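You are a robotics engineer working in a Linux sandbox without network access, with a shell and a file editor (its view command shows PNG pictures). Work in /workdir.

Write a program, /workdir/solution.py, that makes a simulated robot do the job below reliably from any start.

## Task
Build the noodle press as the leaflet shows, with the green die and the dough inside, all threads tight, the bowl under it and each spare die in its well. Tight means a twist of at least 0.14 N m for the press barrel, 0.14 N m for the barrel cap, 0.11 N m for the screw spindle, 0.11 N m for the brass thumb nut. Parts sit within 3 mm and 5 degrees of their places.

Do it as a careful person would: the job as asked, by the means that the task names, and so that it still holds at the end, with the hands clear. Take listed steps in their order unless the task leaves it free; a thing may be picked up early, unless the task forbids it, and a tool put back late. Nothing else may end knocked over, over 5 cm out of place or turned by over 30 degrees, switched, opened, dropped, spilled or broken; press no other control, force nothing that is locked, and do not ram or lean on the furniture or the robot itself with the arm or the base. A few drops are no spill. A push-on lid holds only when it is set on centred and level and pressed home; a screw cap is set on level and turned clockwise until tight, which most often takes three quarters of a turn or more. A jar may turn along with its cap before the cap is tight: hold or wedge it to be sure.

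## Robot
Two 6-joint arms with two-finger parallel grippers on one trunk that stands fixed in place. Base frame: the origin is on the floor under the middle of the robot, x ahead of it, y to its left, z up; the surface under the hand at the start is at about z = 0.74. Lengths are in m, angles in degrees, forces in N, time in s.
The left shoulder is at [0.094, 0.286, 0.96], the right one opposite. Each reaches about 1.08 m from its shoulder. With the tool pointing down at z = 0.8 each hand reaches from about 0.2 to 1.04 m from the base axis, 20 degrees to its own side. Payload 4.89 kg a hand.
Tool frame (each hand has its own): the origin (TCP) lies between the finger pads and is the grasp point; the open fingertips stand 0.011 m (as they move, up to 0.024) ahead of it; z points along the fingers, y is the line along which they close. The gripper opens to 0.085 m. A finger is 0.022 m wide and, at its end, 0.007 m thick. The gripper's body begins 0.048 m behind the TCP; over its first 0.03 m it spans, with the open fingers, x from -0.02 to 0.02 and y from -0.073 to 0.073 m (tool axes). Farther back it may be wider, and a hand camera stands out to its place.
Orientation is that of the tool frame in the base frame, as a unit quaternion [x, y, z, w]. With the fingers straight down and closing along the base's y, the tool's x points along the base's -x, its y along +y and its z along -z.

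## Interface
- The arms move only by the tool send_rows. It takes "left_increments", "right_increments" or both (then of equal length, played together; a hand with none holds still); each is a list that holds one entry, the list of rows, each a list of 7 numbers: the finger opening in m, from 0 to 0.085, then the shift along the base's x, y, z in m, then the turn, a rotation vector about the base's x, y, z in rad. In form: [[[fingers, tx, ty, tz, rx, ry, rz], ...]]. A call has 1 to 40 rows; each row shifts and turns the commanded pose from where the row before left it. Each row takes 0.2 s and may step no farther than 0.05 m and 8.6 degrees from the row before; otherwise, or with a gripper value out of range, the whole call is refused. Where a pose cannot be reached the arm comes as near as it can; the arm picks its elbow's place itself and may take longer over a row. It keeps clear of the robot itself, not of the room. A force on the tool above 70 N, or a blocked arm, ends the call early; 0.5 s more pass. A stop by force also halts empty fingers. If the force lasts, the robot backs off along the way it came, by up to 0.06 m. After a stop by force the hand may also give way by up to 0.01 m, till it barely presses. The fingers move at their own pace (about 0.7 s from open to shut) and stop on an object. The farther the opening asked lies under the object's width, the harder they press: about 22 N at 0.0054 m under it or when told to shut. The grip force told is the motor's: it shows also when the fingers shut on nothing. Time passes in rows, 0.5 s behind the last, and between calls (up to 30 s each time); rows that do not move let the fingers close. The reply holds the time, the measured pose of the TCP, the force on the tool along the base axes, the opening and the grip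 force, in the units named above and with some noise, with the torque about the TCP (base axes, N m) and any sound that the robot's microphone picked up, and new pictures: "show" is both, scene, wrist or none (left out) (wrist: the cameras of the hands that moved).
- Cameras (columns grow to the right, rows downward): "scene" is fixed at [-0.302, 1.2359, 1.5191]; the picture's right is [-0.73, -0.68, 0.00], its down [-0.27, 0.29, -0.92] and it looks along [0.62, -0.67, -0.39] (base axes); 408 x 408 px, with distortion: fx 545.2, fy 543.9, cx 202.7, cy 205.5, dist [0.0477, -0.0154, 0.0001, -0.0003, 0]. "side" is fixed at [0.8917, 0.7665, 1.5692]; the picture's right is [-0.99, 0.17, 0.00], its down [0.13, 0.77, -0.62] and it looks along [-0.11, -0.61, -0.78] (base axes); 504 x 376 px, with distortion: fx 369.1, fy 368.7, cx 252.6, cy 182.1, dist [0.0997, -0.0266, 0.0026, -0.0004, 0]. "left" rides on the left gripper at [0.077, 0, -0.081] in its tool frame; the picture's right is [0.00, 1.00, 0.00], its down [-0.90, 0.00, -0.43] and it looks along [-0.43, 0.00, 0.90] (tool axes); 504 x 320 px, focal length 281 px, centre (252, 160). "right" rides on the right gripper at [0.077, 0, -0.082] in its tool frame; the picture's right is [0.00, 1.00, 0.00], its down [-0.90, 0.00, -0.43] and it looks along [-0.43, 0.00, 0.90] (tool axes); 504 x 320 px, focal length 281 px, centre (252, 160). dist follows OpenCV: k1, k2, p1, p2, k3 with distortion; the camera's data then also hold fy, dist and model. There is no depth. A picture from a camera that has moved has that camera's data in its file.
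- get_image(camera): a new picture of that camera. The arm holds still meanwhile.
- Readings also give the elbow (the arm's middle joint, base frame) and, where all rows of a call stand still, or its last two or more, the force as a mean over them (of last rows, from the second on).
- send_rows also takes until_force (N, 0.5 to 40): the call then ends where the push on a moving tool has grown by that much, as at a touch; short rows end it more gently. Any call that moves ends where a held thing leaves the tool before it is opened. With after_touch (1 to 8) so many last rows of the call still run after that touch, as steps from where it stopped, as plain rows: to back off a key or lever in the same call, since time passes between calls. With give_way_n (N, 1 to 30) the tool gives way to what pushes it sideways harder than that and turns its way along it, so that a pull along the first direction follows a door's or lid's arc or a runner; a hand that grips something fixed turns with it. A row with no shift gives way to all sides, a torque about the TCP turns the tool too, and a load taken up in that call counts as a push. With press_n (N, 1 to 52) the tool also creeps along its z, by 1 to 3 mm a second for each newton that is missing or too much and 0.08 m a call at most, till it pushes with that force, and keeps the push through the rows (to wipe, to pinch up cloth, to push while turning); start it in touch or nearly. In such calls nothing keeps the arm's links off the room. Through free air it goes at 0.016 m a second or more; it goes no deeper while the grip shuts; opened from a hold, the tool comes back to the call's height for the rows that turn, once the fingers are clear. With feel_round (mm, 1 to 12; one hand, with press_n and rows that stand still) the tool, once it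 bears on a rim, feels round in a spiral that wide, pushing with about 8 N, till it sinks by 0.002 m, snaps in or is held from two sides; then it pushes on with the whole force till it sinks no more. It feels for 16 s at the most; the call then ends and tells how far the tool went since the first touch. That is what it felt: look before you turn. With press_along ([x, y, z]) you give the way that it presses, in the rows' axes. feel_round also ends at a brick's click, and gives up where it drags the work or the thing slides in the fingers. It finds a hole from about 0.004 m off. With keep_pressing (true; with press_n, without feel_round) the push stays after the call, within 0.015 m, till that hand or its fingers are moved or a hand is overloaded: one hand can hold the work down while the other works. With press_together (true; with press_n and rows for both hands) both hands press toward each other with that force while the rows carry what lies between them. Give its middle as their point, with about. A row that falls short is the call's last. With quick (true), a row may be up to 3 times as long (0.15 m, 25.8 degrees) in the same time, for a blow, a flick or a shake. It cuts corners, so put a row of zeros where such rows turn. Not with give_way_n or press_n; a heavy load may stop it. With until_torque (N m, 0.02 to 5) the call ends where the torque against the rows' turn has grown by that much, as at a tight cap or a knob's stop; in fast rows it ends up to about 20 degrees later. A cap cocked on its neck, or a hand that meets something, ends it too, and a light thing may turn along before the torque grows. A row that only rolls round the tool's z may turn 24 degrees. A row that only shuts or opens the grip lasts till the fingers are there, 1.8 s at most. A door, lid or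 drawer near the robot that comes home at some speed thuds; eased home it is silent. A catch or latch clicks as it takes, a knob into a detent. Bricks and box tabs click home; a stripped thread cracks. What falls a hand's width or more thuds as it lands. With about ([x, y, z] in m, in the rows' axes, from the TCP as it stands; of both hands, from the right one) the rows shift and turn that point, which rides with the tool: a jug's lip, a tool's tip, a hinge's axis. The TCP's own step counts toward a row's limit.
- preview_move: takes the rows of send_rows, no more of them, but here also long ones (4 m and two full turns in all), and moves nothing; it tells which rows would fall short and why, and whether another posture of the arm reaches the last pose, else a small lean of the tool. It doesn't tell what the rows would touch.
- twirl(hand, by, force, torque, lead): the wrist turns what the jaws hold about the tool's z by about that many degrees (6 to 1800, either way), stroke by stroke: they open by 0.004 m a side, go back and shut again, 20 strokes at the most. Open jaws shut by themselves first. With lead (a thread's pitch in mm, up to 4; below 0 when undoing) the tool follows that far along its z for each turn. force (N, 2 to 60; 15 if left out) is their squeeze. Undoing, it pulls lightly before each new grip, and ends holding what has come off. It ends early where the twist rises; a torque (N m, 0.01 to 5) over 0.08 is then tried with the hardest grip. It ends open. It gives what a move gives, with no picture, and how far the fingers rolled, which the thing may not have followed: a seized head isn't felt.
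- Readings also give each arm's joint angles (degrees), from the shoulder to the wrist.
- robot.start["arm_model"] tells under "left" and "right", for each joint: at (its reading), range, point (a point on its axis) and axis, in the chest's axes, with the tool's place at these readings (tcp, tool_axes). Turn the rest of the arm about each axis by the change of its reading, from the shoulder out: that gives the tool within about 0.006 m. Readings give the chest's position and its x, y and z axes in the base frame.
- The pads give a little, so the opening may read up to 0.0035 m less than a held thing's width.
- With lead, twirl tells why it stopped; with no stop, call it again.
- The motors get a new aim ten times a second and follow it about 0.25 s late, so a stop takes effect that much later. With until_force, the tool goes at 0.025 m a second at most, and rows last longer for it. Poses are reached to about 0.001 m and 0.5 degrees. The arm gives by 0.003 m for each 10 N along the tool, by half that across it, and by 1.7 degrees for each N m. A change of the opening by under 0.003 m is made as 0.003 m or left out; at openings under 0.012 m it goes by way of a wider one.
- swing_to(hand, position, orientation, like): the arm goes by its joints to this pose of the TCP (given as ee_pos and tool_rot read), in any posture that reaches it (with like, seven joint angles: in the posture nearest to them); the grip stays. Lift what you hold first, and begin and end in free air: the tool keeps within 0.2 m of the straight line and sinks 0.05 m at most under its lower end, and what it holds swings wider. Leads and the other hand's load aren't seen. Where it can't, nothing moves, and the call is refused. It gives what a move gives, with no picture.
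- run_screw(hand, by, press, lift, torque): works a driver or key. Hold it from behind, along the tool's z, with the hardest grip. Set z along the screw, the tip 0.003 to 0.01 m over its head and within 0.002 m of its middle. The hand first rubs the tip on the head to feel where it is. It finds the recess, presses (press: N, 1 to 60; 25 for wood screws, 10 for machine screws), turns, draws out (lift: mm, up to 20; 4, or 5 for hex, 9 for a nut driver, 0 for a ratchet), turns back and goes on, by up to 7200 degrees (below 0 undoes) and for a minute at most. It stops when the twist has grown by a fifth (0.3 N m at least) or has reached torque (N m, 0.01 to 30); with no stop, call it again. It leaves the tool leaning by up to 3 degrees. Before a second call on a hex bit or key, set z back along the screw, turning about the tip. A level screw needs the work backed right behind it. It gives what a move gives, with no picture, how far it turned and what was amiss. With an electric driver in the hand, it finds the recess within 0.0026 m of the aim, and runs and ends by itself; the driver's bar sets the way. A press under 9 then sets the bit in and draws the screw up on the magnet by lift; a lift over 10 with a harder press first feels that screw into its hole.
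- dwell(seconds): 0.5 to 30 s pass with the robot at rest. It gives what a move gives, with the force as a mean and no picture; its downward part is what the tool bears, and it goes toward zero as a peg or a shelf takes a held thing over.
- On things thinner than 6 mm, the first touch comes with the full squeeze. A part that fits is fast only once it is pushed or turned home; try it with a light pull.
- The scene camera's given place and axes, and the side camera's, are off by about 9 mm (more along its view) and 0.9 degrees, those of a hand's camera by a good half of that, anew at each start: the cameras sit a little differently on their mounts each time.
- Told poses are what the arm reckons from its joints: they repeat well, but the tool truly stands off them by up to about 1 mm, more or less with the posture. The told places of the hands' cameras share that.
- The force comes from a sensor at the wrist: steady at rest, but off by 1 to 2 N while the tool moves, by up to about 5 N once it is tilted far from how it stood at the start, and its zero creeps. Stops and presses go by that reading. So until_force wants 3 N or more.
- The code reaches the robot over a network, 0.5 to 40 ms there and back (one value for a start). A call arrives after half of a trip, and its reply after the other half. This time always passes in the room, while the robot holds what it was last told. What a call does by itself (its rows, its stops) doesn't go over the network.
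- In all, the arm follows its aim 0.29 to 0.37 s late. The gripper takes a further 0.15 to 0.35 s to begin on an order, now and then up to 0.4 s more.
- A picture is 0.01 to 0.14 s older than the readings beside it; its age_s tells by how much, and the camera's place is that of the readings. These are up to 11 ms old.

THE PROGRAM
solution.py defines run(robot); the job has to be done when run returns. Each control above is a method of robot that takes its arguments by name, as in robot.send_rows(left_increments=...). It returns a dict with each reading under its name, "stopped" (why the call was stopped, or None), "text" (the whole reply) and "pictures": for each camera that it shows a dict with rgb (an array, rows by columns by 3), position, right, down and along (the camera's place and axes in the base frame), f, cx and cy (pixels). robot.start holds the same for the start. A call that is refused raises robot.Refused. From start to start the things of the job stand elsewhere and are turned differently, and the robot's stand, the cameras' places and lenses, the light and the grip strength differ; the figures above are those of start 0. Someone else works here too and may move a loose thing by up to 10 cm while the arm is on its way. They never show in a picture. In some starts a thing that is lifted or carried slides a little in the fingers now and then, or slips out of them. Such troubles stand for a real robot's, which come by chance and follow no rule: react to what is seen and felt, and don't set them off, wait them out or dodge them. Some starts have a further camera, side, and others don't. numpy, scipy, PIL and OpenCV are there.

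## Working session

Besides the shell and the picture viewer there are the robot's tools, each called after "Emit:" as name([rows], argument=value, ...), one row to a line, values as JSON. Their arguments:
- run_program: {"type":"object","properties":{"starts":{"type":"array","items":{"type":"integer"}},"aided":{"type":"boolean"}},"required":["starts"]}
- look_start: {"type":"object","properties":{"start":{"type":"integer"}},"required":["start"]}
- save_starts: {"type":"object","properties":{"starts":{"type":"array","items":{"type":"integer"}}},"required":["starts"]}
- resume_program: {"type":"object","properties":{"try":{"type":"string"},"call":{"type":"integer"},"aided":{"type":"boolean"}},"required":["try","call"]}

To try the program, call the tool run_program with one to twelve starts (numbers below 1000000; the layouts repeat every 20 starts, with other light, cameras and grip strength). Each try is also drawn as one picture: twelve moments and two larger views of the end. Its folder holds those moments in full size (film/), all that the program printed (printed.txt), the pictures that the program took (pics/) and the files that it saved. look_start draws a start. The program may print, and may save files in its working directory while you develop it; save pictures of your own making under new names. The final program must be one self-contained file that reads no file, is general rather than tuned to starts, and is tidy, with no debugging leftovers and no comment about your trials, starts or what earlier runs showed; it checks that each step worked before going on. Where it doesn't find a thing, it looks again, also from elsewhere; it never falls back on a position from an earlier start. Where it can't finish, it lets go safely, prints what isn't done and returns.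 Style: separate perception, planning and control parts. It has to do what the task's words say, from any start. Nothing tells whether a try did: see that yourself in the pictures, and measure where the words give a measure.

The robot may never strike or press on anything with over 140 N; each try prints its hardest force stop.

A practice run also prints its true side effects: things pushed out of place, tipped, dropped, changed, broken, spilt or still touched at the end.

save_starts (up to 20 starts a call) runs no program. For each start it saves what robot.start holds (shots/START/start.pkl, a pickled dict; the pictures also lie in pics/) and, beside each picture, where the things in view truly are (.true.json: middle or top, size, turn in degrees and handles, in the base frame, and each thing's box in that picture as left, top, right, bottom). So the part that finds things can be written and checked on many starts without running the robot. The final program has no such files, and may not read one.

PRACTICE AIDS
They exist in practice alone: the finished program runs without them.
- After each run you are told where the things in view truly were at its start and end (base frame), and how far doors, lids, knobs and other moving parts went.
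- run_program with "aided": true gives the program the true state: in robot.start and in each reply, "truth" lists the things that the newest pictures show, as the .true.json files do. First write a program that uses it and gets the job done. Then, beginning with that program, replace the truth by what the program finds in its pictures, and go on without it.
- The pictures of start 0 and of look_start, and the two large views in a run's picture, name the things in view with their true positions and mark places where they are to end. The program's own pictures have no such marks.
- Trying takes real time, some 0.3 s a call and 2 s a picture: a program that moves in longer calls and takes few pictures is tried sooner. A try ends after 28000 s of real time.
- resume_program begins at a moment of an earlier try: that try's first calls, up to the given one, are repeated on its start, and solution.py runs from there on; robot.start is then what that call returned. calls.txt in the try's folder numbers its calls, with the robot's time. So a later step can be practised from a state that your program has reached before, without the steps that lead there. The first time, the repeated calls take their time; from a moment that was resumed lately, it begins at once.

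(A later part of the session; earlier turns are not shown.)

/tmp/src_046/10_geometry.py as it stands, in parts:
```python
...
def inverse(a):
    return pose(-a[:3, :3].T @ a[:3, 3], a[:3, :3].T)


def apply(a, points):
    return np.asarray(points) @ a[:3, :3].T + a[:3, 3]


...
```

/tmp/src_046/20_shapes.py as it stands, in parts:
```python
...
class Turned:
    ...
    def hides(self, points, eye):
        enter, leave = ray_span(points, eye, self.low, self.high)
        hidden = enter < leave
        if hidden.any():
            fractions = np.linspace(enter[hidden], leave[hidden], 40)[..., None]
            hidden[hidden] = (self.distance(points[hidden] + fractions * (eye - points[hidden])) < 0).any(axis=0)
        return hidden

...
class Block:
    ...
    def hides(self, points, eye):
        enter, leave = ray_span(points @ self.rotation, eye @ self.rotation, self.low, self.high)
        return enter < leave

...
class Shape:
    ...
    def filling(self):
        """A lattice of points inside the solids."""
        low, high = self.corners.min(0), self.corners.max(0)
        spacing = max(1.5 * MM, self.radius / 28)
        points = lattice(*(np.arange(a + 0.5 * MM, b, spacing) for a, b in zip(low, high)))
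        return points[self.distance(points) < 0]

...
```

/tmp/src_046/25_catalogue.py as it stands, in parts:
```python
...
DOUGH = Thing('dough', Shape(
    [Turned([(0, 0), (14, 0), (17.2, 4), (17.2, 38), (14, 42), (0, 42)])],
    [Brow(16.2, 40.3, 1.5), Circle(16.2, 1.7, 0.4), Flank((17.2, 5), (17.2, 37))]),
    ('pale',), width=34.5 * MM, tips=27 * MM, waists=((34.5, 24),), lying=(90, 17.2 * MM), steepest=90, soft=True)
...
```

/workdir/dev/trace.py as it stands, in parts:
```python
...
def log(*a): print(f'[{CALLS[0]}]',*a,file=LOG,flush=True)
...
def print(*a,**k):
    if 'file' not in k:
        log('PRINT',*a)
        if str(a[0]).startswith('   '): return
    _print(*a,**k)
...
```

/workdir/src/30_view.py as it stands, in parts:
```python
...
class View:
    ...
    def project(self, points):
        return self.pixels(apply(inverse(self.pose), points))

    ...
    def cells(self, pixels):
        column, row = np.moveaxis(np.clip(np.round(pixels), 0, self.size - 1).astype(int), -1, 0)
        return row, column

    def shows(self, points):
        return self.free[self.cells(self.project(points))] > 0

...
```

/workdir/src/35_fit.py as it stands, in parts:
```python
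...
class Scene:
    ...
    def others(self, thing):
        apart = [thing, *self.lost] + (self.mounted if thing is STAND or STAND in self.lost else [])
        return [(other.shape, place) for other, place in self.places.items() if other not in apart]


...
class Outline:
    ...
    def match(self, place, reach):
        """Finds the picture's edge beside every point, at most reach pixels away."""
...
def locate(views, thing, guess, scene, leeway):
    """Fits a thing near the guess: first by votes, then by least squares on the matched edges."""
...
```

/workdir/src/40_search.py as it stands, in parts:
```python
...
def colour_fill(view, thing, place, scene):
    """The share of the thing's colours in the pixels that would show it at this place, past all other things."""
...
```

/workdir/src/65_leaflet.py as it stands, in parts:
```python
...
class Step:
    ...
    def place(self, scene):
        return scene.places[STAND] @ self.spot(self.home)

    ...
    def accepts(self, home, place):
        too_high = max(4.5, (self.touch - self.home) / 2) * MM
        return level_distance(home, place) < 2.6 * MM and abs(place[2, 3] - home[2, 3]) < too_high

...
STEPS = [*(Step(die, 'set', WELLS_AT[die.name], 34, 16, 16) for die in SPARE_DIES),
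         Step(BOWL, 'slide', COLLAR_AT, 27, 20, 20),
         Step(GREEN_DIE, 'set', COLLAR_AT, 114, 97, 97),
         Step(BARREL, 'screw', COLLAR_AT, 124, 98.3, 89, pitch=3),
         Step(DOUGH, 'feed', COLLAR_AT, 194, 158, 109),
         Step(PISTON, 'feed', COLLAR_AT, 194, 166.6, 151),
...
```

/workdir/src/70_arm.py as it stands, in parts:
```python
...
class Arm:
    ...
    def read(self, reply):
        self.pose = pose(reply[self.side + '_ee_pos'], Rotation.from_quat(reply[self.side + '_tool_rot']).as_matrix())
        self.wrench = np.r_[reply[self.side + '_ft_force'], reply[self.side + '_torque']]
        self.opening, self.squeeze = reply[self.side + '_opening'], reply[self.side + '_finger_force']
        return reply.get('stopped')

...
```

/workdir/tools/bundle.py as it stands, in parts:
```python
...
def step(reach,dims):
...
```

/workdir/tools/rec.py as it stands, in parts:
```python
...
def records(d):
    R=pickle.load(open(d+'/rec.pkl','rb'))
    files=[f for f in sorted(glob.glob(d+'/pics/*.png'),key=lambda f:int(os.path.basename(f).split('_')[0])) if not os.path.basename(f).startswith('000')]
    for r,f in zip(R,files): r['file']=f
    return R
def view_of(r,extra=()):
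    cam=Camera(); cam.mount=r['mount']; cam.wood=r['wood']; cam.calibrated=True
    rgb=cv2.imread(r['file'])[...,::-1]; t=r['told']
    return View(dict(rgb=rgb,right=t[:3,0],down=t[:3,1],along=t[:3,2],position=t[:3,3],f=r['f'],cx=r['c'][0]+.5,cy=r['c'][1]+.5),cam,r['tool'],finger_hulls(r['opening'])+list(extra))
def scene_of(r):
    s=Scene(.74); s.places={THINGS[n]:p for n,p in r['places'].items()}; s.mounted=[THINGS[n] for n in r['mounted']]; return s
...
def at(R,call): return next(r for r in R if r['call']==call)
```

```bash
cd /workdir; cat src/55_room.py src/60_plan.py
```

```text
# ----------------------------------------------------------------------------
# Planning: the room round a hand, and routes through it
# ----------------------------------------------------------------------------
FAR = 0.05
HAND_BOXES = [((-20, -73, -78), (20, 73, -56)), ((-38, -38, -140), (38, 38, -80)),
              ((30, -19, -118), (99, 19, -84)), ((-58, -22, -123), (-33, 22, -82))]
ARM_RADIUS = 0.06


@lru_cache(maxsize=None)
def hand_surface(opening):
    """Points on the hand, in the tool frame, and the extra room that each of them needs."""
    groups = []
    for index, (depth, outline) in enumerate(finger_pieces(opening)):
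        spacing, extra = (4.0, 0.0) if index < 2 else (10.0, 2.0)
        corners = np.array(outline)
        border = np.vstack([np.linspace(a, b, int(np.linalg.norm(b - a) / spacing) + 1, endpoint=False)
                            for a, b in zip(corners, np.roll(corners, 1, axis=0))])
        points = [(x, side * y, z) for x in steps(depth, 1.9 * spacing) for y, z in border for side in (-1, 1)]
        groups.append((np.array(points), extra))
    for low, high in HAND_BOXES:
        points = lattice(*(np.linspace(a, b, int((b - a) / 18) + 2) for a, b in zip(low, high)))
        groups.append((points[(np.isclose(points, low) | np.isclose(points, high)).any(axis=1)], 4.0))
    return (np.vstack([points for points, _ in groups]) * MM,
            np.concatenate([np.full(len(points), extra) for points, extra in groups]) * MM)


@dataclass
class Load:
    """A thing between the fingers."""
    thing: Thing
    in_hand: np.ndarray     # its pose in the tool frame
    origin: np.ndarray      # its pose before it was taken
    imprint: Imprint
    slid: bool = False
    refusals: int = 0       # how often putting it down has failed

    def surface(self):
        points = self.thing.shape.corners
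        return apply(self.in_hand, points[::len(points) // 150 + 1])

    def hulls(self):
        """Convex pieces, in the tool frame, that cover the thing even if it has slid a little."""
        hulls = [apply(self.in_hand, hull) for hull in self.thing.shape.hulls]
        return [np.vstack([hull, hull + [0, 0, 0.012]]) for hull in hulls]


def posture_of(tool, kinematics):
    """A tool pose as position, swing of the fingers from straight down, and yaw within the wrist's range."""
    swing = unit(np.cross(-UP, tool[:3, 2])) * np.radians(angle_between(-UP, tool[:3, 2]))
    yaw, outward = bearing(-Rotation.from_rotvec(-swing).apply(tool[:3, 0])), kinematics.outward(tool[:3, 3])
    return np.r_[tool[:3, 3], swing, outward + wrap(yaw - outward)]


def sweep(first, last, stride):
    """Tool poses from one posture to another, at most stride and 8 degrees apart, easing in and out."""
    change = last - first
    strides = max(np.linalg.norm(change[:3]) / stride, (np.degrees(np.linalg.norm(change[3:6])) + abs(change[6])) / 8)
    speeds = np.ones(int(strides) + 3 if strides > 0.3 else 1)
    speeds[[0, -1]] = 0.5
    postures = first + np.outer(np.cumsum(speeds) / speeds.sum(), change)
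    return [pose(p[:3], Rotation.from_rotvec(p[3:6]).as_matrix() @ tool_axes(p[6])) for p in postures]


class Workspace:
    """Tells how near one arm comes to the things of the scene, and finds it a clear way."""
    CEILING = 0.40
    BACKS = (0.0, 0.04, 0.09)

    def __init__(self, side, kinematics, scene):
        self.side, self.kinematics, self.scene = side, kinematics, scene
        self.sign = 1 if side == 'left' else -1

    def distances(self, points, without=()):
        """How far the points are from the table and the things, counted up to FAR beyond an arm's radius."""
        distances = np.minimum(points[..., 2] - self.scene.table, FAR + ARM_RADIUS)
        low, high = points.reshape(-1, 3).min(axis=0), points.reshape(-1, 3).max(axis=0)
        for thing, place in self.scene.places.items():
            middle, reach = thing.middle(place), thing.shape.radius + FAR + ARM_RADIUS
            if thing not in without and np.linalg.norm(np.clip(middle, low, high) - middle) < reach:
                near = np.linalg.norm(points - middle, axis=-1) < thing.shape.radius + distances
                distances[near] = np.minimum(distances[near], thing.shape.distance(apply(inverse(place), points[near])))
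        return distances

    def reached(self, tools):
        return self.kinematics.solve(tools)[0] & (self.sign * tools[:, 1, 3] > -0.3)

    def gaps(self, tools, opening, without=(), load=None):
        """For each tool pose, the free room at points all over the hand, the arm and the load."""
        points, extra = hand_surface(round(opening, 3))
        if load:
            carried = load.surface()
            points, extra = np.vstack([points, carried]), np.r_[extra, np.zeros(len(carried))]
            without = (*without, load.thing)
        joints = self.kinematics.solve(tools)[2]
        limbs = np.concatenate([joints[:, :-1] + f * np.diff(joints, axis=1) for f in np.linspace(0.2, 1, 5)], axis=1)
        cloud = np.concatenate([points @ tools[:, :3, :3].transpose(0, 2, 1) + tools[:, None, :3, 3], limbs], axis=1)
        return np.minimum(self.distances(cloud, without) - np.r_[extra, np.full(limbs.shape[1], ARM_RADIUS)], FAR)

    def room(self, tools, opening, without=(), load=None):
        """The least gap over some tool poses; negative where one of them is out of reach."""
        tools = np.array(tools)
        return float(self.gaps(tools, opening, without, load).min()) if self.reached(tools).all() else -1.0

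    def line(self, start, goal, stride):
        return sweep(posture_of(start, self.kinematics), posture_of(goal, self.kinematics), stride)

    def lifted(self, tool, height):
        """The pose at that height over this one, drawn toward the shoulder as far as the reach demands."""
        inward = unit((self.kinematics.base - tool[:3, 3]) * [1, 1, 0])
        poses = np.array([shifted(tool, max(height - tool[2, 3], 0) * UP + pull * inward)
                          for pull in np.arange(0, 0.2, 0.015)])
        return poses[self.reached(poses).argmax()]

    def cruising_height(self, start, goal, load):
        """The TCP's height at which the hand passes over all that stands near its way, but for the leaflet."""
        way = np.linspace(start[:2, 3], goal[:2, 3], 12)
        tops = [apply(place, thing.shape.corners)[:, 2].max() for thing, place in self.scene.places.items()
                if thing is not LEAFLET and not (load and thing is load.thing)
                and np.linalg.norm(way - thing.middle(place)[:2], axis=1).min() < thing.shape.radius + 0.15]
        hanging = [0.025] + [-(load.surface() @ tool[2, :3]).min() for tool in (start, goal) if load]
        return max([self.scene.table + 0.04, *tops]) + 0.025 + max(hanging)

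    def route(self, start, goal, opening, load=None):
        """Tool poses that lead up, across and down to the goal clear of everything, or None."""
        lowest = min(start[2, 3], goal[2, 3])
        cruise = max(self.cruising_height(start, goal, load), lowest)
        heights = [cruise, *np.arange(cruise + 0.03, self.scene.table + self.CEILING, 0.03),
                   *np.arange(cruise - 0.02, lowest - 0.02, -0.02)]
        for backs, margin, height in itertools.product((self.BACKS[:1], self.BACKS), (0.022, 0.012, 0.004), heights):
            up = self.ascent(start, height, backs, opening, load, margin)
            down = up and self.ascent(goal, height, backs, opening, load, margin)
            if down and self.passable(up[-1], down[-1], opening, load, margin):
                corners = up + down[::-1]
                return [tool for a, b in zip(corners, corners[1:]) if not np.allclose(a, b)
                        for tool in self.line(a, b, 0.03 if load else 0.045)]
        return None

    def ascent(self, tool, height, backs, opening, load, margin):
        """The corners of a clear way up to a height, which first backs off along the fingers if need be; or None."""
        needed = min(float(self.gaps(tool[None], opening, load=load).min()) - 2 * MM, margin)
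        for away in (backed(tool, distance) for distance in backs):
            corners = [tool, away, self.lifted(away, height)]
            if all(self.passable(a, b, opening, load, needed) for a, b in zip(corners, corners[1:])):
                return corners
        return None

    def passable(self, start, goal, opening, load, needed):
        """Whether the straight way is clear and, once the arm is well within its range, stays there."""
        if np.allclose(start, goal):
            return True
        tools = np.array([start, *self.line(start, goal, 0.012)])
        reached, rolls = self.reached(tools), self.kinematics.solve(tools)[1]
        return ((reached[:-1] <= reached[1:]).all() and np.abs(np.diff(rolls)).max() < 40
                and self.gaps(tools[1:], opening, load=load).min() >= needed)

    def hover(self, tool, opening):
        """The pose on the fingers' line of approach from which the camera has a good view of their goal."""
        poses = [backed(tool, distance) for distance in np.arange(0.02, 0.061, 0.005)]
        clear = list(itertools.takewhile(lambda p: self.room([p], opening) > 1.5 * MM, poses))
        return (clear or poses[:1])[-1]

    def can_leave(self, tool, opening, thing, place):
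        """Whether the open hand gets from this pose, past a thing at that place, up into free air."""
        if not is_tilted(tool):
            return True
        space = Workspace(self.side, self.kinematics, self.scene.supposing(thing, place))
        hover = space.hover(tool, opening)
        return space.ascent(hover, hover[2, 3] + 0.1, self.BACKS, opening, None, 4 * MM) is not None

    def vantages(self, point, distance, slant, yaw):
        """Tool poses from which the camera looks down at a point, beginning at that distance, slant and yaw."""
        for farther, more in itertools.product((1, 1.4, 1.9), (0, 12, 25, -12, 38)):
            for turned in (0, 45, -45, 90, -90, 135, -135):
                axes = tool_axes(self.kinematics.outward(point) + wrap(yaw + turned), slant + more - 25.5)
                yield pose(point - axes @ (CAMERA_AT + farther * distance * CAMERA_ALONG), axes)


# ----------------------------------------------------------------------------
# Planning: how to take a thing and by which legs to bring it to its berth
# ----------------------------------------------------------------------------
PUSH_OPENING = 0.06


@dataclass(eq=False)
class Grip:
    tool: np.ndarray        # the tool's pose in the thing's frame
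    width: float
    ajar: float             # the opening with which the fingers come and go
    cost: float = 0.0


def grip_at(tips, axes, width, cost=0.0, slack=12 * MM):
    """The grip that brings the middle between the fingertips' ends to the point tips."""
    return Grip(pose(np.array(tips) - fingertip_reach(width) * axes[:, 2], axes), width, width + slack, cost)


@lru_cache(maxsize=None)
def grips_of(thing):
    """The ways to hold a thing, the best first. The first is the one from straight above."""
    if thing is STAND:
        return [grip_at(np.array([18, 0, 76]) * MM, turn('y', lean) @ tool_axes(yaw), 60 * MM, lean / 30)
                for lean in (0, 15, 30) for yaw in (0, 180)]
    if thing is BOWL:
        return [grip_at((0, -52 * MM, 28 * MM), turn('x', 9.5) @ turn('y', lean) @ tool_axes(yaw), thing.width,
                        abs(lean) / 30, slack=16 * MM) for lean in (0, 15, -15, 30, -30) for yaw in (0, 180)]
    grips = [grip_at(thing.tips * UP, tool_axes(45 if thing is WHEEL else 0), thing.width, slack=11 * MM)]
    leans = (15, 28, 42, 52, 65, 90, 115, 132, 142)
    for (width, height), lean, depth in itertools.product(thing.waists, leans, (10, 6, 3)):
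        for axes in (tool_axes(0, lean), tool_axes(0, -lean)):
            cost = 0.5 + min(lean, 52) / 50 + lean / 400 + (10 - depth) / 8
            grips.append(grip_at((height * UP + depth * axes[:, 2]) * MM, axes, width * MM, cost))
    return sorted(grips, key=lambda grip: grip.cost)


@dataclass(eq=False)
class Berth:
    """A place to which a thing can be brought, with its way there from free air."""
    way: list               # poses in the support's frame
    support: Thing = None   # what it rests on, if not the table
    from_above: bool = False

    def poses(self, scene):
        return [scene.places[self.support] @ place for place in self.way] if self.support else self.way


@dataclass
class Stance:
    """One arm's hold on a thing at one place. The spin turns the hold about the thing's axis."""
    space: Workspace
    grip: Grip
    spin: float
    cost: float

    def tool(self, place, in_hand=None):
        return place @ pose(rotation=turn('z', self.spin)) @ (self.grip.tool if in_hand is None else inverse(in_hand))


@dataclass
class Leg:
    pick: Stance
    berth: Berth


def table_berth(place):
    return Berth([raised(place, 0.025), place])


HOLDER_BERTH = Berth([pose(40 * MM * UP), pose(HOLDER_FLOOR * UP)], HOLDER)


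class Planner:
    """Chooses arm and grip for a thing and, where no single leg will do, a place to put it down in between."""
    STEEPEST_LEAN = 68

    def __init__(self, scene, spaces):
        self.scene, self.spaces = scene, spaces

    def stance(self, space, thing, grip, way, in_hand=None, now=None):
        """The best spin for a hand that holds the thing all along a way and lets go at its end, or None."""
        spins = np.arange(0, 360, thing.period or 15)
        holds = np.array([Stance(space, grip, spin, 0).tool(np.eye(4), in_hand) for spin in spins])
        tools = way[-1] @ holds
        beyond = pose(2 * MM * unit((way[-1][:3, 3] - space.kinematics.base) * [1, 1, 0]))
        phases = ([(place @ holds, grip.width) for place in reversed(way)]
                  + [(tools @ pose(-distance * UP), grip.ajar) for distance in (0, 0.01, 0.022)])
        fit = -tools[:, 2, 2] > np.cos(np.radians(self.STEEPEST_LEAN))
        costs = (np.abs(space.kinematics.solve(tools)[1]) / 150) ** 4 + 1.5 * (1 + tools[:, 2, 2])
        if now is not None:
            costs += 0.3 * (np.linalg.norm(tools[:, :3, :3] - now[:3, :3], axis=(1, 2)) > 0.18)
        for poses, _ in phases:
            if fit.any():
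                fit &= space.reached(poses) & space.reached(beyond @ poses)
        for poses, opening in phases:
            if fit.any():
                gaps = space.gaps(poses[fit], opening, (thing,))
                costs[fit] += (np.clip(1 - gaps / 0.014, 0, 1) ** 3).sum(axis=1) / 25
                fit[fit] = gaps.min(axis=1) > 0.8 * MM
        for best in np.flatnonzero(fit)[costs[fit].argsort()]:
            if not self.in_own_way(thing, grip) and space.can_leave(tools[best], grip.ajar, thing, way[-1]):
                stretch = np.linalg.norm((tools[best, :3, 3] - space.kinematics.base)[:2])
                return Stance(space, grip, float(spins[best]), float(costs[best] + stretch))
        return None

    @staticmethod
    @lru_cache(maxsize=None)
    def in_own_way(thing, grip):
        """Whether the open hand would touch the very thing that it comes for."""
        points = hand_surface(round(grip.ajar, 3))[0]
        return min(thing.shape.distance(apply(backed(grip.tool, d), points)).min() for d in (0, 0.01, 0.02)) < 0

    def picks(self, thing, place, grips):
        """For each grip and arm that can take the thing at this place, the stance."""
        for grip, space in itertools.product(grips, self.spaces):
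            stance = self.stance(space, thing, grip, [raised(place, 0.02), place])
            if stance:
                yield stance

    def loose(self, but):
        return {other: place for other, place in self.scene.places.items()
                if other not in (but, STAND, *self.scene.mounted)}

    def admits(self, berth, thing):
        """Whether the thing passes all loose things on its way into the berth."""
        points = np.vstack([apply(place, thing.shape.filling[::5]) for place in berth.poses(self.scene)])
        return all(other.shape.distance(apply(inverse(place), points)).min() > 4 * MM
                   for other, place in self.loose(thing).items() if other is not berth.support)

    def best_leg(self, thing, picks, berths):
        best, least = None, np.inf
        berths = [berth for berth in berths if self.admits(berth, thing)]
        for (rank, berth), pick in itertools.product(enumerate(berths), picks):
            cost = pick.cost + pick.grip.cost + 0.4 * rank
            if cost < least and (not berth.from_above or pick.grip is grips_of(thing)[0]):
                drop = self.stance(pick.space, thing, pick.grip, berth.poses(self.scene))
                if drop and cost + drop.cost < least:
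                    best, least = Leg(pick, berth), cost + drop.cost
        return best

    def direct_leg(self, thing, place, berths):
        grips = grips_of(thing)[:1] if berths[0].from_above else grips_of(thing)
        return self.best_leg(thing, list(self.picks(thing, place, grips)), berths)

    def free_spots(self, thing, near):
        """Points of the table with room for the thing and a hand, apart from each other, the handiest first."""
        spots = lattice(np.arange(0.40, 0.84, 0.02), steps(0.46, 0.02), [self.scene.table])
        room = np.full(len(spots), 0.1)
        for other, place in self.scene.places.items():
            for height in (0.004, 0.015, 0.03) if other is not thing else ():
                room = np.minimum(room, other.shape.distance(apply(inverse(place), spots + height * UP)))
        cells = np.round((spots[:, :2] - MAP_CORNER) / MAP_CELL).astype(int)
        inland = cv2.distanceTransform(self.scene.top, cv2.DIST_L2, 3)[cells[:, 1], cells[:, 0]] * MAP_CELL
        costs = np.linalg.norm(spots - near, axis=1) + np.abs(spots[:, 0] - 0.6) - 5 * room
        chosen = []
        for spot in (spots[i] for i in np.argsort(costs) if room[i] > thing.shape.radius + 0.015 and inland[i] > 0.1):
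            if all(np.linalg.norm(spot - other) > 0.09 for other in chosen):
                chosen.append(spot)
        return chosen

    def upright_stops(self, thing, near):
        if thing is SPINDLE:
            return [HOLDER_BERTH] if HOLDER in self.scene.places else []
        yaws = (0, 30, 60) if thing.period else (0,)
        return [table_berth(pose(spot, turn('z', yaw))) for spot in self.free_spots(thing, near) for yaw in yaws]

    def lying_stops(self, thing, near):
        return [table_berth(shifted(resting_pose(thing, 'lying', yaw), spot))
                for spot in (self.free_spots(thing, near) if thing.lying else ()) for yaw in (180, 135, 225, 90, 270)]

    def next_leg(self, thing, berths):
        """The first leg of the shortest chain that ends in one of the berths, or None."""
        place = self.scene.places[thing]
        leg = self.direct_leg(thing, place, berths)
        if leg:
            return leg
        picks = sorted(self.picks(thing, place, grips_of(thing)), key=lambda pick: pick.cost + pick.grip.cost)
        uprights = [stop for stop in self.upright_stops(thing, place[:3, 3])
                    if self.direct_leg(thing, stop.poses(self.scene)[-1], berths)]
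        for stop in uprights:
            leg = self.best_leg(thing, picks, [stop])
            if leg:
                return leg
        for stop in self.lying_stops(thing, place[:3, 3]) if uprights else ():
            leg = self.best_leg(thing, picks, [stop])
            if leg and self.direct_leg(thing, stop.way[-1], uprights[:2]):
                return leg
        return None

    def clearing(self, thing, berths):
        """The part that most crowds a thing or its way in, with stops well away from both; or None."""
        places = [self.scene.places[thing], berths[0].poses(self.scene)[0]]
        middles = np.array([thing.middle(place) for place in places])
        gaps = {other: other.shape.distance(apply(inverse(place), middles)).min()
                for other, place in self.loose(thing).items() if other.width}
        if not gaps or min(gaps.values()) > thing.shape.radius + 0.06:
            return None
        other = min(gaps, key=gaps.get)
        near = self.scene.places[other][:3, 3]
        stops = self.lying_stops(other, near) if other in LIE_AT_FIRST else self.upright_stops(other, near)
        return other, [stop for stop in stops if min(level_distance(stop.way[-1], place) for place in places) > 0.16]

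    def stop_for(self, space, load, grip, near):
        """A berth in which a thing that is in hand can be put down as it was found, or None."""
        uprights, lyings = self.upright_stops(load.thing, near), self.lying_stops(load.thing, near)
        stops = [stop for stop in (uprights + lyings if load.origin[2, 2] > 0.5 else lyings + uprights)
                 if self.stance(space, load.thing, grip, stop.poses(self.scene), load.in_hand)]
        return stops[3 * load.refusals % len(stops)] if stops else None

    def reaches_top(self, stand, spare):
        """Whether a hand gets over the finished press, with that much to spare, if the stand is at this place."""
        top = apply(stand, np.array([*COLLAR_AT, 313]) * MM)
        return any(arm.reaches(pose(top + spare * unit((top - arm.base) * [1, 1, 0]), tool_axes(arm.outward(top))))
                   for arm in (space.kinematics for space in self.spaces))

    def nearer_stand(self):
        """Where the stand is too far away: the shortest free slide that brings it into reach, as a berth."""
        place = self.scene.places[STAND]
        slides = itertools.product(np.arange(0.01, 0.11, 0.01), (180, 150, 210, 125, 235))
        for distance, way in () if self.reaches_top(place, 4 * MM) else slides:
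            berth = Berth([shifted(place, part * distance * heading(way)) for part in (0.5, 1)])
            if self.reaches_top(berth.way[-1], 0.012) and self.direct_leg(STAND, place, [berth]):
                return berth
        return None

    def bowl_push(self, spaces):
        """An arm and its tool poses for pushing the bowl against the pins with both fingers, or None."""
        start = apply(inverse(self.scene.places[STAND]), self.scene.places[BOWL][:3, 3])[1] / MM - 10
        leans = sorted(itertools.product(steps(24, 6), repeat=2), key=lambda pair: np.abs(pair).sum())
        for (first, last), space, yaw in itertools.product(leans, spaces, (90, 270)):
            tools = []
            for y, lean in np.linspace((start, first), (3, last), int((3 - start) / 1.5) + 1):
                axes = turn('x', lean) @ tool_axes(yaw)
                touch = self.scene.on_stand((COLLAR_AT[0], y - 56), 63)
                tools.append(touch @ backed(pose(rotation=axes), fingertip_reach(PUSH_OPENING) - 15 * MM))
            if space.room([raised(tools[0], 0.03), *tools[::3], tools[-1]], PUSH_OPENING, (BOWL,)) > 1.5 * MM:
                return space, tools
        return None
```

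```bash
cd /workdir; cat src/70_arm.py; cat dev/inject.py
```

```text
# ----------------------------------------------------------------------------
# Control: one arm and its hand
# ----------------------------------------------------------------------------
class Mishap(Exception):
    """A move or a check went wrong. The job looks again and tries anew."""


class Collision(Mishap):
    """An arm met something where the way should have been clear."""


class Cornered(Mishap):
    """An arm found no clear way."""


class Arm:
    """Sends rows to one arm and keeps its commanded pose, which every row builds on."""
    ROWS_PER_CALL = 40
    ROW_DECIMALS = 4        # the robot rounds a row's numbers to this
    GENTLE_STROKE = 0.0047  # long enough for the fingers to make it without overshooting

    def __init__(self, robot, space):
        self.robot, self.space, self.side = robot, space, space.side
        self.camera = Camera()
        self.load, self.grip = None, None
        self.read(robot.start)
        self.aim, self.jaws = self.pose.copy(), min(self.opening, FULLY_OPEN)
        self.free_wrench = self.wrench

    def read(self, reply):
        self.pose = pose(reply[self.side + '_ee_pos'], Rotation.from_quat(reply[self.side + '_tool_rot']).as_matrix())
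        self.wrench = np.r_[reply[self.side + '_ft_force'], reply[self.side + '_torque']]
        self.opening, self.squeeze = reply[self.side + '_opening'], reply[self.side + '_finger_force']
        return reply.get('stopped')

    @property
    def felt(self):
        """The force and the torque on the tool, counted from when it last stood in free air."""
        return self.wrench - self.free_wrench

    def call(self, control, **arguments):
        try:
            return getattr(self.robot, control)(**arguments)
        except self.robot.Refused as refusal:
            raise Mishap(f'the robot refused: {refusal}') from refusal

    def picture(self, past_load=False):
        """A new view. In one that looks past the load, the load counts as a part of the hand."""
        picture = self.call('get_image', camera=self.side)['pictures'][self.side]
        hand = finger_hulls(self.opening) + (self.load.hulls() if self.load and past_load else [])
        return View(picture, self.camera, self.pose, hand)

    def rows_to(self, poses):
        """The rows that lead through the poses, each with the commanded pose that it ends in."""
        aim = self.aim
        for target in poses:
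            shift, rotation = target[:3, 3] - aim[:3, 3], rotation_between(aim, target)
            count = int(max(np.linalg.norm(shift) / 0.049, np.linalg.norm(rotation) / np.radians(8.5))) + 1
            step = np.round(np.r_[shift, rotation] / count, self.ROW_DECIMALS)
            for _ in range(count):
                aim = pose(aim[:3, 3] + step[:3], twist(step)[:3, :3] @ aim[:3, :3])
                yield [float(self.jaws), *step.tolist()], aim

    def send(self, poses, **options):
        """Runs through the poses. Returns why the robot stopped early, or None."""
        plan = list(self.rows_to(poses))
        for first in range(0, len(plan), self.ROWS_PER_CALL):
            rows, aims = zip(*plan[first:first + self.ROWS_PER_CALL])
            stopped = self.read(self.call('send_rows', **{self.side + '_increments': [list(rows)]}, **options))
            self.aim = self.pose.copy() if stopped or 'press_n' in options else aims[-1]
            if stopped:
                return stopped
        return None

    def carry(self, poses, **options):
        """Like send, but minds the load. A soft one may lose touch for a moment and still be held."""
        for _ in range(4):
            stopped = self.send(poses, **options)
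            alarm = bool(stopped) and 'left the tool' in stopped
            if self.load and (alarm or not self.load.thing.soft) and not self.holds():
                raise Mishap(f'the {self.load.thing.name} left the fingers')
            if not alarm:
                return stopped
            poses = poses[int(np.argmin([np.linalg.norm((tool - self.pose) * [1, 1, 1, 5]) for tool in poses])):]
        raise Mishap(f'the {self.side} hand keeps losing touch')

    def is_shut_on(self, width):
        return abs(self.opening - width) < 2.4 * MM and self.squeeze > 3

    def holds(self):
        """Whether the fingers are on the load. Of a soft one only a picture tells that."""
        if self.load.thing.soft:
            return self.load.imprint.slide(self.picture()) is not None
        return self.is_shut_on(self.grip.width)

    def follow(self, poses, within=2 * MM):
        """Runs through free air and comes to rest at the last pose. What is missing then is made up for."""
        goal = poses[-1]
        for _ in range(3):
            stopped = self.carry([*poses, goal])
            self.aim, self.free_wrench, poses = self.pose.copy(), self.wrench, [goal]
            if stopped or np.linalg.norm(self.wrench[:3]) > 12:
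                raise Collision(f'the {self.side} arm met something')
            if separation(self.pose, goal) < within:
                return
        if separation(self.pose, goal) > 4 * MM:
            raise Mishap(f'the {self.side} arm fell short')

    def glide(self, goal, stride=0.015, within=2 * MM):
        self.follow(self.space.line(self.aim, goal, stride), within)

    def route_to(self, goal):
        opening = self.grip.width if self.load else max(self.opening, self.jaws)
        return self.space.route(self.aim, goal, opening, self.load)

    def can_stand_at(self, tool):
        """Whether the hand has ample room at this pose, and a way to get there."""
        return self.space.room([tool], self.opening, load=self.load) > 0.022 and self.route_to(tool) is not None

    def travel(self, goal):
        """Goes to the goal by a way that is clear of all known things. A load goes the last bit by feel."""
        route = self.route_to(goal)
        if route is None:
            raise Cornered(f'the {self.side} arm has no clear way')
        if self.load and len(route) > 2:
            self.follow(route[:-2], within=0.01)
            if self.probe(route[-2:], 8.0):
                raise Collision(f'the {self.load.thing.name} met something on its way')
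            route = []
        self.follow(route or [goal])

    def probe(self, poses, force):
        """Runs slowly through the poses until the tool touches something. Returns whether it did."""
        return self.carry(poses, until_force=force) is not None

    def feel_toward(self, goal, force=3.0, stride=1.5 * MM):
        return self.probe(self.space.line(self.aim, goal, stride), force)

    def lifts(self, height, force=7.0):
        """Pulls gently upward. Returns whether the tool came up; if it is held back, it lets up again."""
        start = self.pose
        held_back = self.feel_toward(raised(self.aim, height), force, height / 4)
        if not held_back and self.pose[2, 3] - start[2, 3] > height / 3:
            return True
        self.carry([start])
        return False

    def feel_round(self, force, millimetres):
        """Presses down and circles on a rim until the load sinks in."""
        self.carry([self.aim] * 3, press_n=force, feel_round=millimetres, press_along=[0, 0, -1])

    def press(self, force, degrees=0.0):
        """Presses down while turning, and gives way to the side as the last reading asks."""
        sideways = np.clip(self.felt[:3] * [0.12, 0.12, 0], -0.6, 0.6) * MM
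        goal = shifted(turned_about(self.aim, self.aim[:3, 3], turn('z', degrees)), sideways)
        self.carry([goal] * 4, press_n=force)

    def set_jaws(self, opening):
        self.jaws = min(opening, FULLY_OPEN)
        if self.send([self.aim] * 5):
            self.send([self.aim] * 5)

    def shut_on(self, thing, width):
        """Grips firmly or, a soft thing, only as hard as it takes to feel it. Returns whether it is there."""
        if not thing.soft:
            self.set_jaws(0.0)
            return self.is_shut_on(width)
        for depth in (1.2, 1.2, 1.2, 1.6, 2.1, 2.7, 3.3):
            self.set_jaws(width - depth * MM + self.GENTLE_STROKE)
            self.set_jaws(width - depth * MM)
            if np.mean([self.fresh_squeeze() for _ in range(5)]) > 0.35:
                return True
        return False

    def fresh_squeeze(self):
        self.send([self.aim])
        return self.squeeze

    def release(self, opening):
        self.load, self.grip = None, None
        self.set_jaws(opening)

    def twirl(self, degrees, pitch, torque):
        """Screws down what is between the fingers. Returns how far they rolled and why they stopped."""
        reply = self.call('twirl', hand=self.side, by=int(degrees), force=20, lead=float(pitch), torque=torque)
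        stopped = self.read(reply)
        self.aim, self.jaws = self.pose.copy(), min(self.opening, FULLY_OPEN)
        return abs(reply['fingers rolled']), stopped or ''


class Arms:
    """Both arms. One of them is out over the table at a time; the other waits at its side."""

    def __init__(self, robot, scene):
        chest = np.array(robot.start['chest position'])
        self.both = [Arm(robot, Workspace(side, Kinematics(robot.start['arm_model'][side], chest), scene))
                     for side in ('left', 'right')]
        self.scene, self.out = scene, self.both[1]

    def park(self, arm):
        arm.travel(pose([0.35, 0.55 * arm.space.sign, self.scene.table + 0.3], tool_axes(0)))

    def use(self, space):
        """Hands over to the arm of that workspace."""
        if self.out.space is not space:
            self.park(self.out)
        self.out = next(arm for arm in self.both if arm.space is space)
        return self.out

    def in_turn(self):
        """Both arms, the one that is out first."""
        return sorted(self.both, key=lambda arm: arm is not self.out)



# dev: lets go of loads in mid-travel, to test the recovery
INJ=dict(rng=None,job=None,count={})
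_init=Job.__init__
def init(self,robot):
    _init(self,robot); INJ['job']=self; INJ['rng']=np.random.default_rng(int(robot.start['pictures']['scene']['position'][0]*1e7)%2**31)
Job.__init__=init
_getattr=Spy.__getattr__
def getattr_(s,n):
    f=_getattr(s,n)
    if n!='send_rows': return f
    def g(**k):
        arm=INJ['job'].arms.out; key=arm.side+'_increments'; rng=INJ['rng']
        if arm.load and list(k)==[key] and not INJ['count'].get(arm.load.thing):
            rows=np.array(k[key][0]); d=np.linalg.norm(np.cumsum(rows[:,1:3],0),axis=1)
            if d[-1]>.08 and level_distance(arm.pose,arm.load.origin)<.08:
                INJ['count'][arm.load.thing]=1
                at=rng.uniform(.0,min(.17,d[-1]-.01)); i=max(1,int(np.argmax(d>at)))
                if rng.random()<P_DROP and i<len(rows)-1:
                    f(**{key:[rows[:i].tolist()]}); wide=min(arm.grip.width+.008,.085)
                    r=f(**{key:[[[wide,0,0,0,0,0,0]]*3]}); r=dict(f(**{key:[[[rows[0,0],0,0,0,0,0,0]]*4]}))
                    log('INJECT',arm.load.thing.name,f'{at*100:.0f}cm z{(r[arm.side+"_ee_pos"][2]-.74)*100:.0f}'); r['stopped']='the held thing left the tool'; return r
        return f(**k)
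    return g
Spy.__getattr__=getattr_
P_DROP=.6
```

```bash
cd /workdir; cat src/10_geometry.py | sed -n 1,107p | grep -n -A4 "def is_tilted\|def separation\|def level_distance"; cat tools/data.py | head -30; cat > /tmp/t1.py <<'E'
exec(open('/workdir/tools/rec.py').read())
import re
ims=[]
for d in sorted(glob.glob('/workdir/runs/053_*')+glob.glob('/workdir/runs/047_*')):
    if not os.path.exists(d+'/rec.pkl'): continue
    R=records(d); on=False; calls=[]
    for l in open(d+'/log.txt'):
        if '>> ' in l: on='>> sees_home dough' in l or (on and '>> find stand' in l)
        m=re.match(r'\[(\d+)\]\s+locate dough sup (\S+) seen (\S+)',l)
        if on and m: calls.append((int(m[1]),m[2],m[3]))
    for c,sup,seen in calls:
        r=at(R,c); v=view_of(r); s=scene_of(r); step=STEPS[6]
        sg=locate([v],DOUGH,step.place(s),s,step.leeway)
        pts=apply(sg.place,DOUGH.shape.filling[::11]); pts=pts[v.shows(pts)]
        for sc,a in s.others(DOUGH): pts=pts[~sc.hides(apply(inverse(a),pts),apply(inverse(a),v.eye))]
        if not len(pts): print(d[-12:],c,'none'); continue
        b=v.image.mean(axis=2); val=b[v.cells(v.project(pts))]
        t=r['truth'].get('dough')
        print(d[-12:],c,sup,seen,'fill %.2f'%colour_fill(v,DOUGH,sg.place,s),'bright',np.percentile(val,[10,50,90]).round(),'med',np.median(b).round(),'acc',step.accepts(step.place(s),sg.place),'truth',t and (round(t['centre'][2],3),t['tilt']))
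E
python3 /tmp/t1.py
```

```text
63:def is_tilted(a):
64-    """Whether a pose's z is well off the vertical, either way up."""
65-    return 10 < angle_between(a[:3, 2], UP) < 170
66-
67-
--
80:def level_distance(a, b):
81-    return float(np.linalg.norm(a[:2, 3] - b[:2, 3]))
82-
83-
84:def separation(a, b):
85-    """How far apart two poses are, with a degree counted as a millimetre."""
86-    return max(np.linalg.norm(a[:3, 3] - b[:3, 3]), np.degrees(np.linalg.norm(rotation_between(a, b))) * MM)
87-
88-
exec(open('/workdir/tools/lib.py').read())
NAMES={'noodle press stand':STAND,'enamel bowl':BOWL,'green noodle die':GREEN_DIE,'white noodle die':WHITE_DIE,'orange noodle die':ORANGE_DIE,'blue noodle die':BLUE_DIE,'rice dough':DOUGH,'brass piston':PISTON,'red hand wheel':WHEEL,'press barrel':BARREL,'barrel cap':CAP,'screw spindle':SPINDLE,'brass thumb nut':NUT,'green saucer':SAUCER,'spindle holder':HOLDER,'leaflet':LEAFLET}
def load(f):
    out,truth,model=pickle.load(open(f,'rb')); cams={s:Camera() for s in('left','right')}
    V={(t,s):[View(o[2],cams[s],o[3],finger_hulls(o[4])) for o in out if o[0]==t and o[1]==s] for t in('survey','calib','leaflet') for s in cams}
    for s in cams: cams[s].learn_wood(V['survey',s])
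    T={NAMES[t['name']]:t for t in truth}
    for o in out:
        if len(o)>5:
            for t in o[5]: T.setdefault(NAMES[t['name']],t)
    return V,cams,T
def grid(ims,cols,out):
    while len(ims)%cols: ims.append(np.zeros_like(ims[0]))
    cv2.imwrite(out,np.vstack([np.hstack(ims[i:i+cols]) for i in range(0,len(ims),cols)]))
FILES=sorted(glob.glob('/workdir/runs/016*/data.pkl'))
047_start215 251 0.74 0.49 fill 1.00 bright [30. 38. 45.] med 106.0 acc True truth (0.87, 0)
047_start218 240 0.38 0.48 fill 1.00 bright [52. 64. 70.] med 152.0 acc True truth (0.87, 0)
047_start218 242 none
047_start218 244 0.38 0.38 fill 1.00 bright [165. 167. 168.] med 181.0 acc True truth (0.87, 0)
047_start218 246 0.30 0.37 fill 0.99 bright [54. 61. 67.] med 151.0 acc True truth (0.87, 0)
047_start218 247 0.30 0.37 fill 0.99 bright [55. 62. 70.] med 154.0 acc True truth (0.87, 0)
047_start218 249 none
047_start218 251 0.00 0.00 fill 1.00 bright [81. 81. 81.] med 161.0 acc True truth (0.87, 0)
047_start218 253 0.34 0.35 fill 0.99 bright [60. 67. 72.] med 163.0 acc True truth (0.87, 0)
047_start218 332 none
047_start218 334 0.34 0.38 fill 1.00 bright [73. 75. 76.] med 154.0 acc True truth (0.87, 0)
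047_start218 336 0.34 0.37 fill 0.99 bright [55. 62. 67.] med 163.0 acc True truth (0.87, 0)
047_start218 339 0.84 0.62 fill 0.99 bright [46. 60. 72.] med 154.0 acc True truth (0.87, 0)
047_start218 340 0.84 0.67 fill 0.99 bright [49. 63. 76.] med 162.0 acc True truth (0.87, 0)
047_start219 205 0.15 0.47 fill 0.18 bright [ 6. 22. 30.] med 116.0 acc True truth (0.757, 90)
047_start219 207 0.15 0.48 fill 0.19 bright [ 5. 23. 30.] med 110.0 acc True truth (0.757, 90)
047_start219 209 0.12 0.49 fill 0.10 bright [ 8. 28. 39.] med 123.0 acc True truth (0.757, 90)
047_start219 211 0.15 0.48 fill 0.05 bright [ 8. 25. 36.] med 117.0 acc True truth (0.757, 90)
047_start219 221 none
047_start219 267 0.68 0.49 fill 1.00 bright [48. 63. 72.] med 116.0 acc True truth (0.87, 180)
047_start220 282 0.76 0.47 fill 0.99 bright [27. 30. 34.] med 111.0 acc True truth (0.87, 0)
047_start221 210 0.82 0.50 fill 0.99 bright [35. 43. 54.] med 133.0 acc True truth (0.87, 0)
047_start222 260 0.73 0.47 fill 0.99 bright [32. 36. 41.] med 104.0 acc True truth (0.87, 0)
047_start223 214 0.90 0.48 fill 0.99 bright [20. 28. 38.] med 115.0 acc True truth (0.87, 0)
047_start224 210 0.65 0.47 fill 1.00 bright [49. 70. 78.] med 157.0 acc True truth (0.87, 0)
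047_start225 246 0.76 0.50 fill 1.00 bright [52. 72. 79.] med 159.0 acc True truth (0.87, 0)
047_start226 254 0.80 0.49 fill 1.00 bright [50. 62. 72.] med 123.0 acc True truth (0.87, 0)
047_start227 275 0.83 0.49 fill 0.99 bright [46. 61. 71.] med 147.0 acc True truth (0.87, 0)
047_start229 238 0.64 0.48 fill 1.00 bright [31. 36. 47.] med 136.0 acc True truth (0.87, 0)
053_start228 208 0.92 0.48 fill 0.99 bright [28. 34. 40.] med 131.0 acc True truth (0.87, 0)
053_start230 215 0.72 0.49 fill 1.00 bright [54. 77. 90.] med 128.0 acc True truth (0.87, 0)
053_start231 209 0.79 0.50 fill 0.99 bright [20. 29. 35.] med 111.0 acc True truth (0.87, 0)
053_start232 209 0.79 0.49 fill 1.00 bright [30. 38. 42.] med 112.0 acc True truth (0.87, 0)
053_start233 227 0.82 0.47 fill 0.99 bright [24. 27. 31.] med 108.0 acc True truth (0.87, 0)
053_start234 225 0.82 0.47 fill 0.99 bright [24. 33. 36.] med 117.0 acc True truth (0.87, 0)
053_start235 231 0.77 0.49 fill 0.99 bright [28. 32. 35.] med 114.0 acc True truth (0.87, 0)
053_start236 217 0.87 0.48 fill 1.00 bright [22. 33. 40.] med 102.0 acc True truth (0.87, 0)
053_start237 245 0.74 0.48 fill 0.99 bright [14. 22. 26.] med 112.0 acc True truth (0.87, 0)
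053_start238 258 0.22 0.48 fill 0.93 bright [126. 141. 165.] med 122.0 acc True truth (0.931, 47)
053_start238 260 0.22 1.00 fill 0.99 bright [138. 166. 201.] med 121.0 acc True truth (0.931, 47)
053_start238 262 0.16 1.00 fill 0.99 bright [146. 172. 219.] med 131.0 acc True truth (0.931, 47)
053_start238 264 0.29 1.00 fill 0.99 bright [138. 177. 228.] med 133.0 acc True truth (0.931, 47)
053_start238 327 0.25 1.00 fill 0.99 bright [149. 178. 225.] med 132.0 acc True truth (0.931, 47)
053_start238 329 0.27 1.00 fill 0.99 bright [141. 164. 205.] med 127.0 acc True truth (0.931, 47)
053_start238 331 0.17 1.00 fill 0.99 bright [119. 156. 205.] med 118.0 acc True truth (0.931, 47)
053_start238 334 0.39 0.76 fill 0.99 bright [168. 194. 227.] med 128.0 acc True truth (0.931, 47)
053_start238 336 0.29 1.00 fill 0.99 bright [144. 173. 209.] med 128.0 acc True truth (0.931, 47)
053_start238 338 0.18 1.00 fill 0.99 bright [134. 159. 225.] med 122.0 acc True truth (0.931, 47)
053_start238 340 0.14 1.00 fill 0.99 bright [130. 174. 226.] med 126.0 acc True truth (0.931, 47)
053_start238 403 0.87 1.00 fill 0.75 bright [ 8. 15. 51.] med 131.0 acc True truth (0.757, 90)
053_start238 404 0.88 1.00 fill 0.78 bright [ 8. 15. 51.] med 129.0 acc True truth (0.757, 90)
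053_start239 221 0.76 0.49 fill 0.99 bright [36. 42. 47.] med 143.0 acc True truth (0.87, 0)
053_start240 225 0.66 0.47 fill 1.00 bright [36. 43. 52.] med 131.0 acc True truth (0.87, 0)
```

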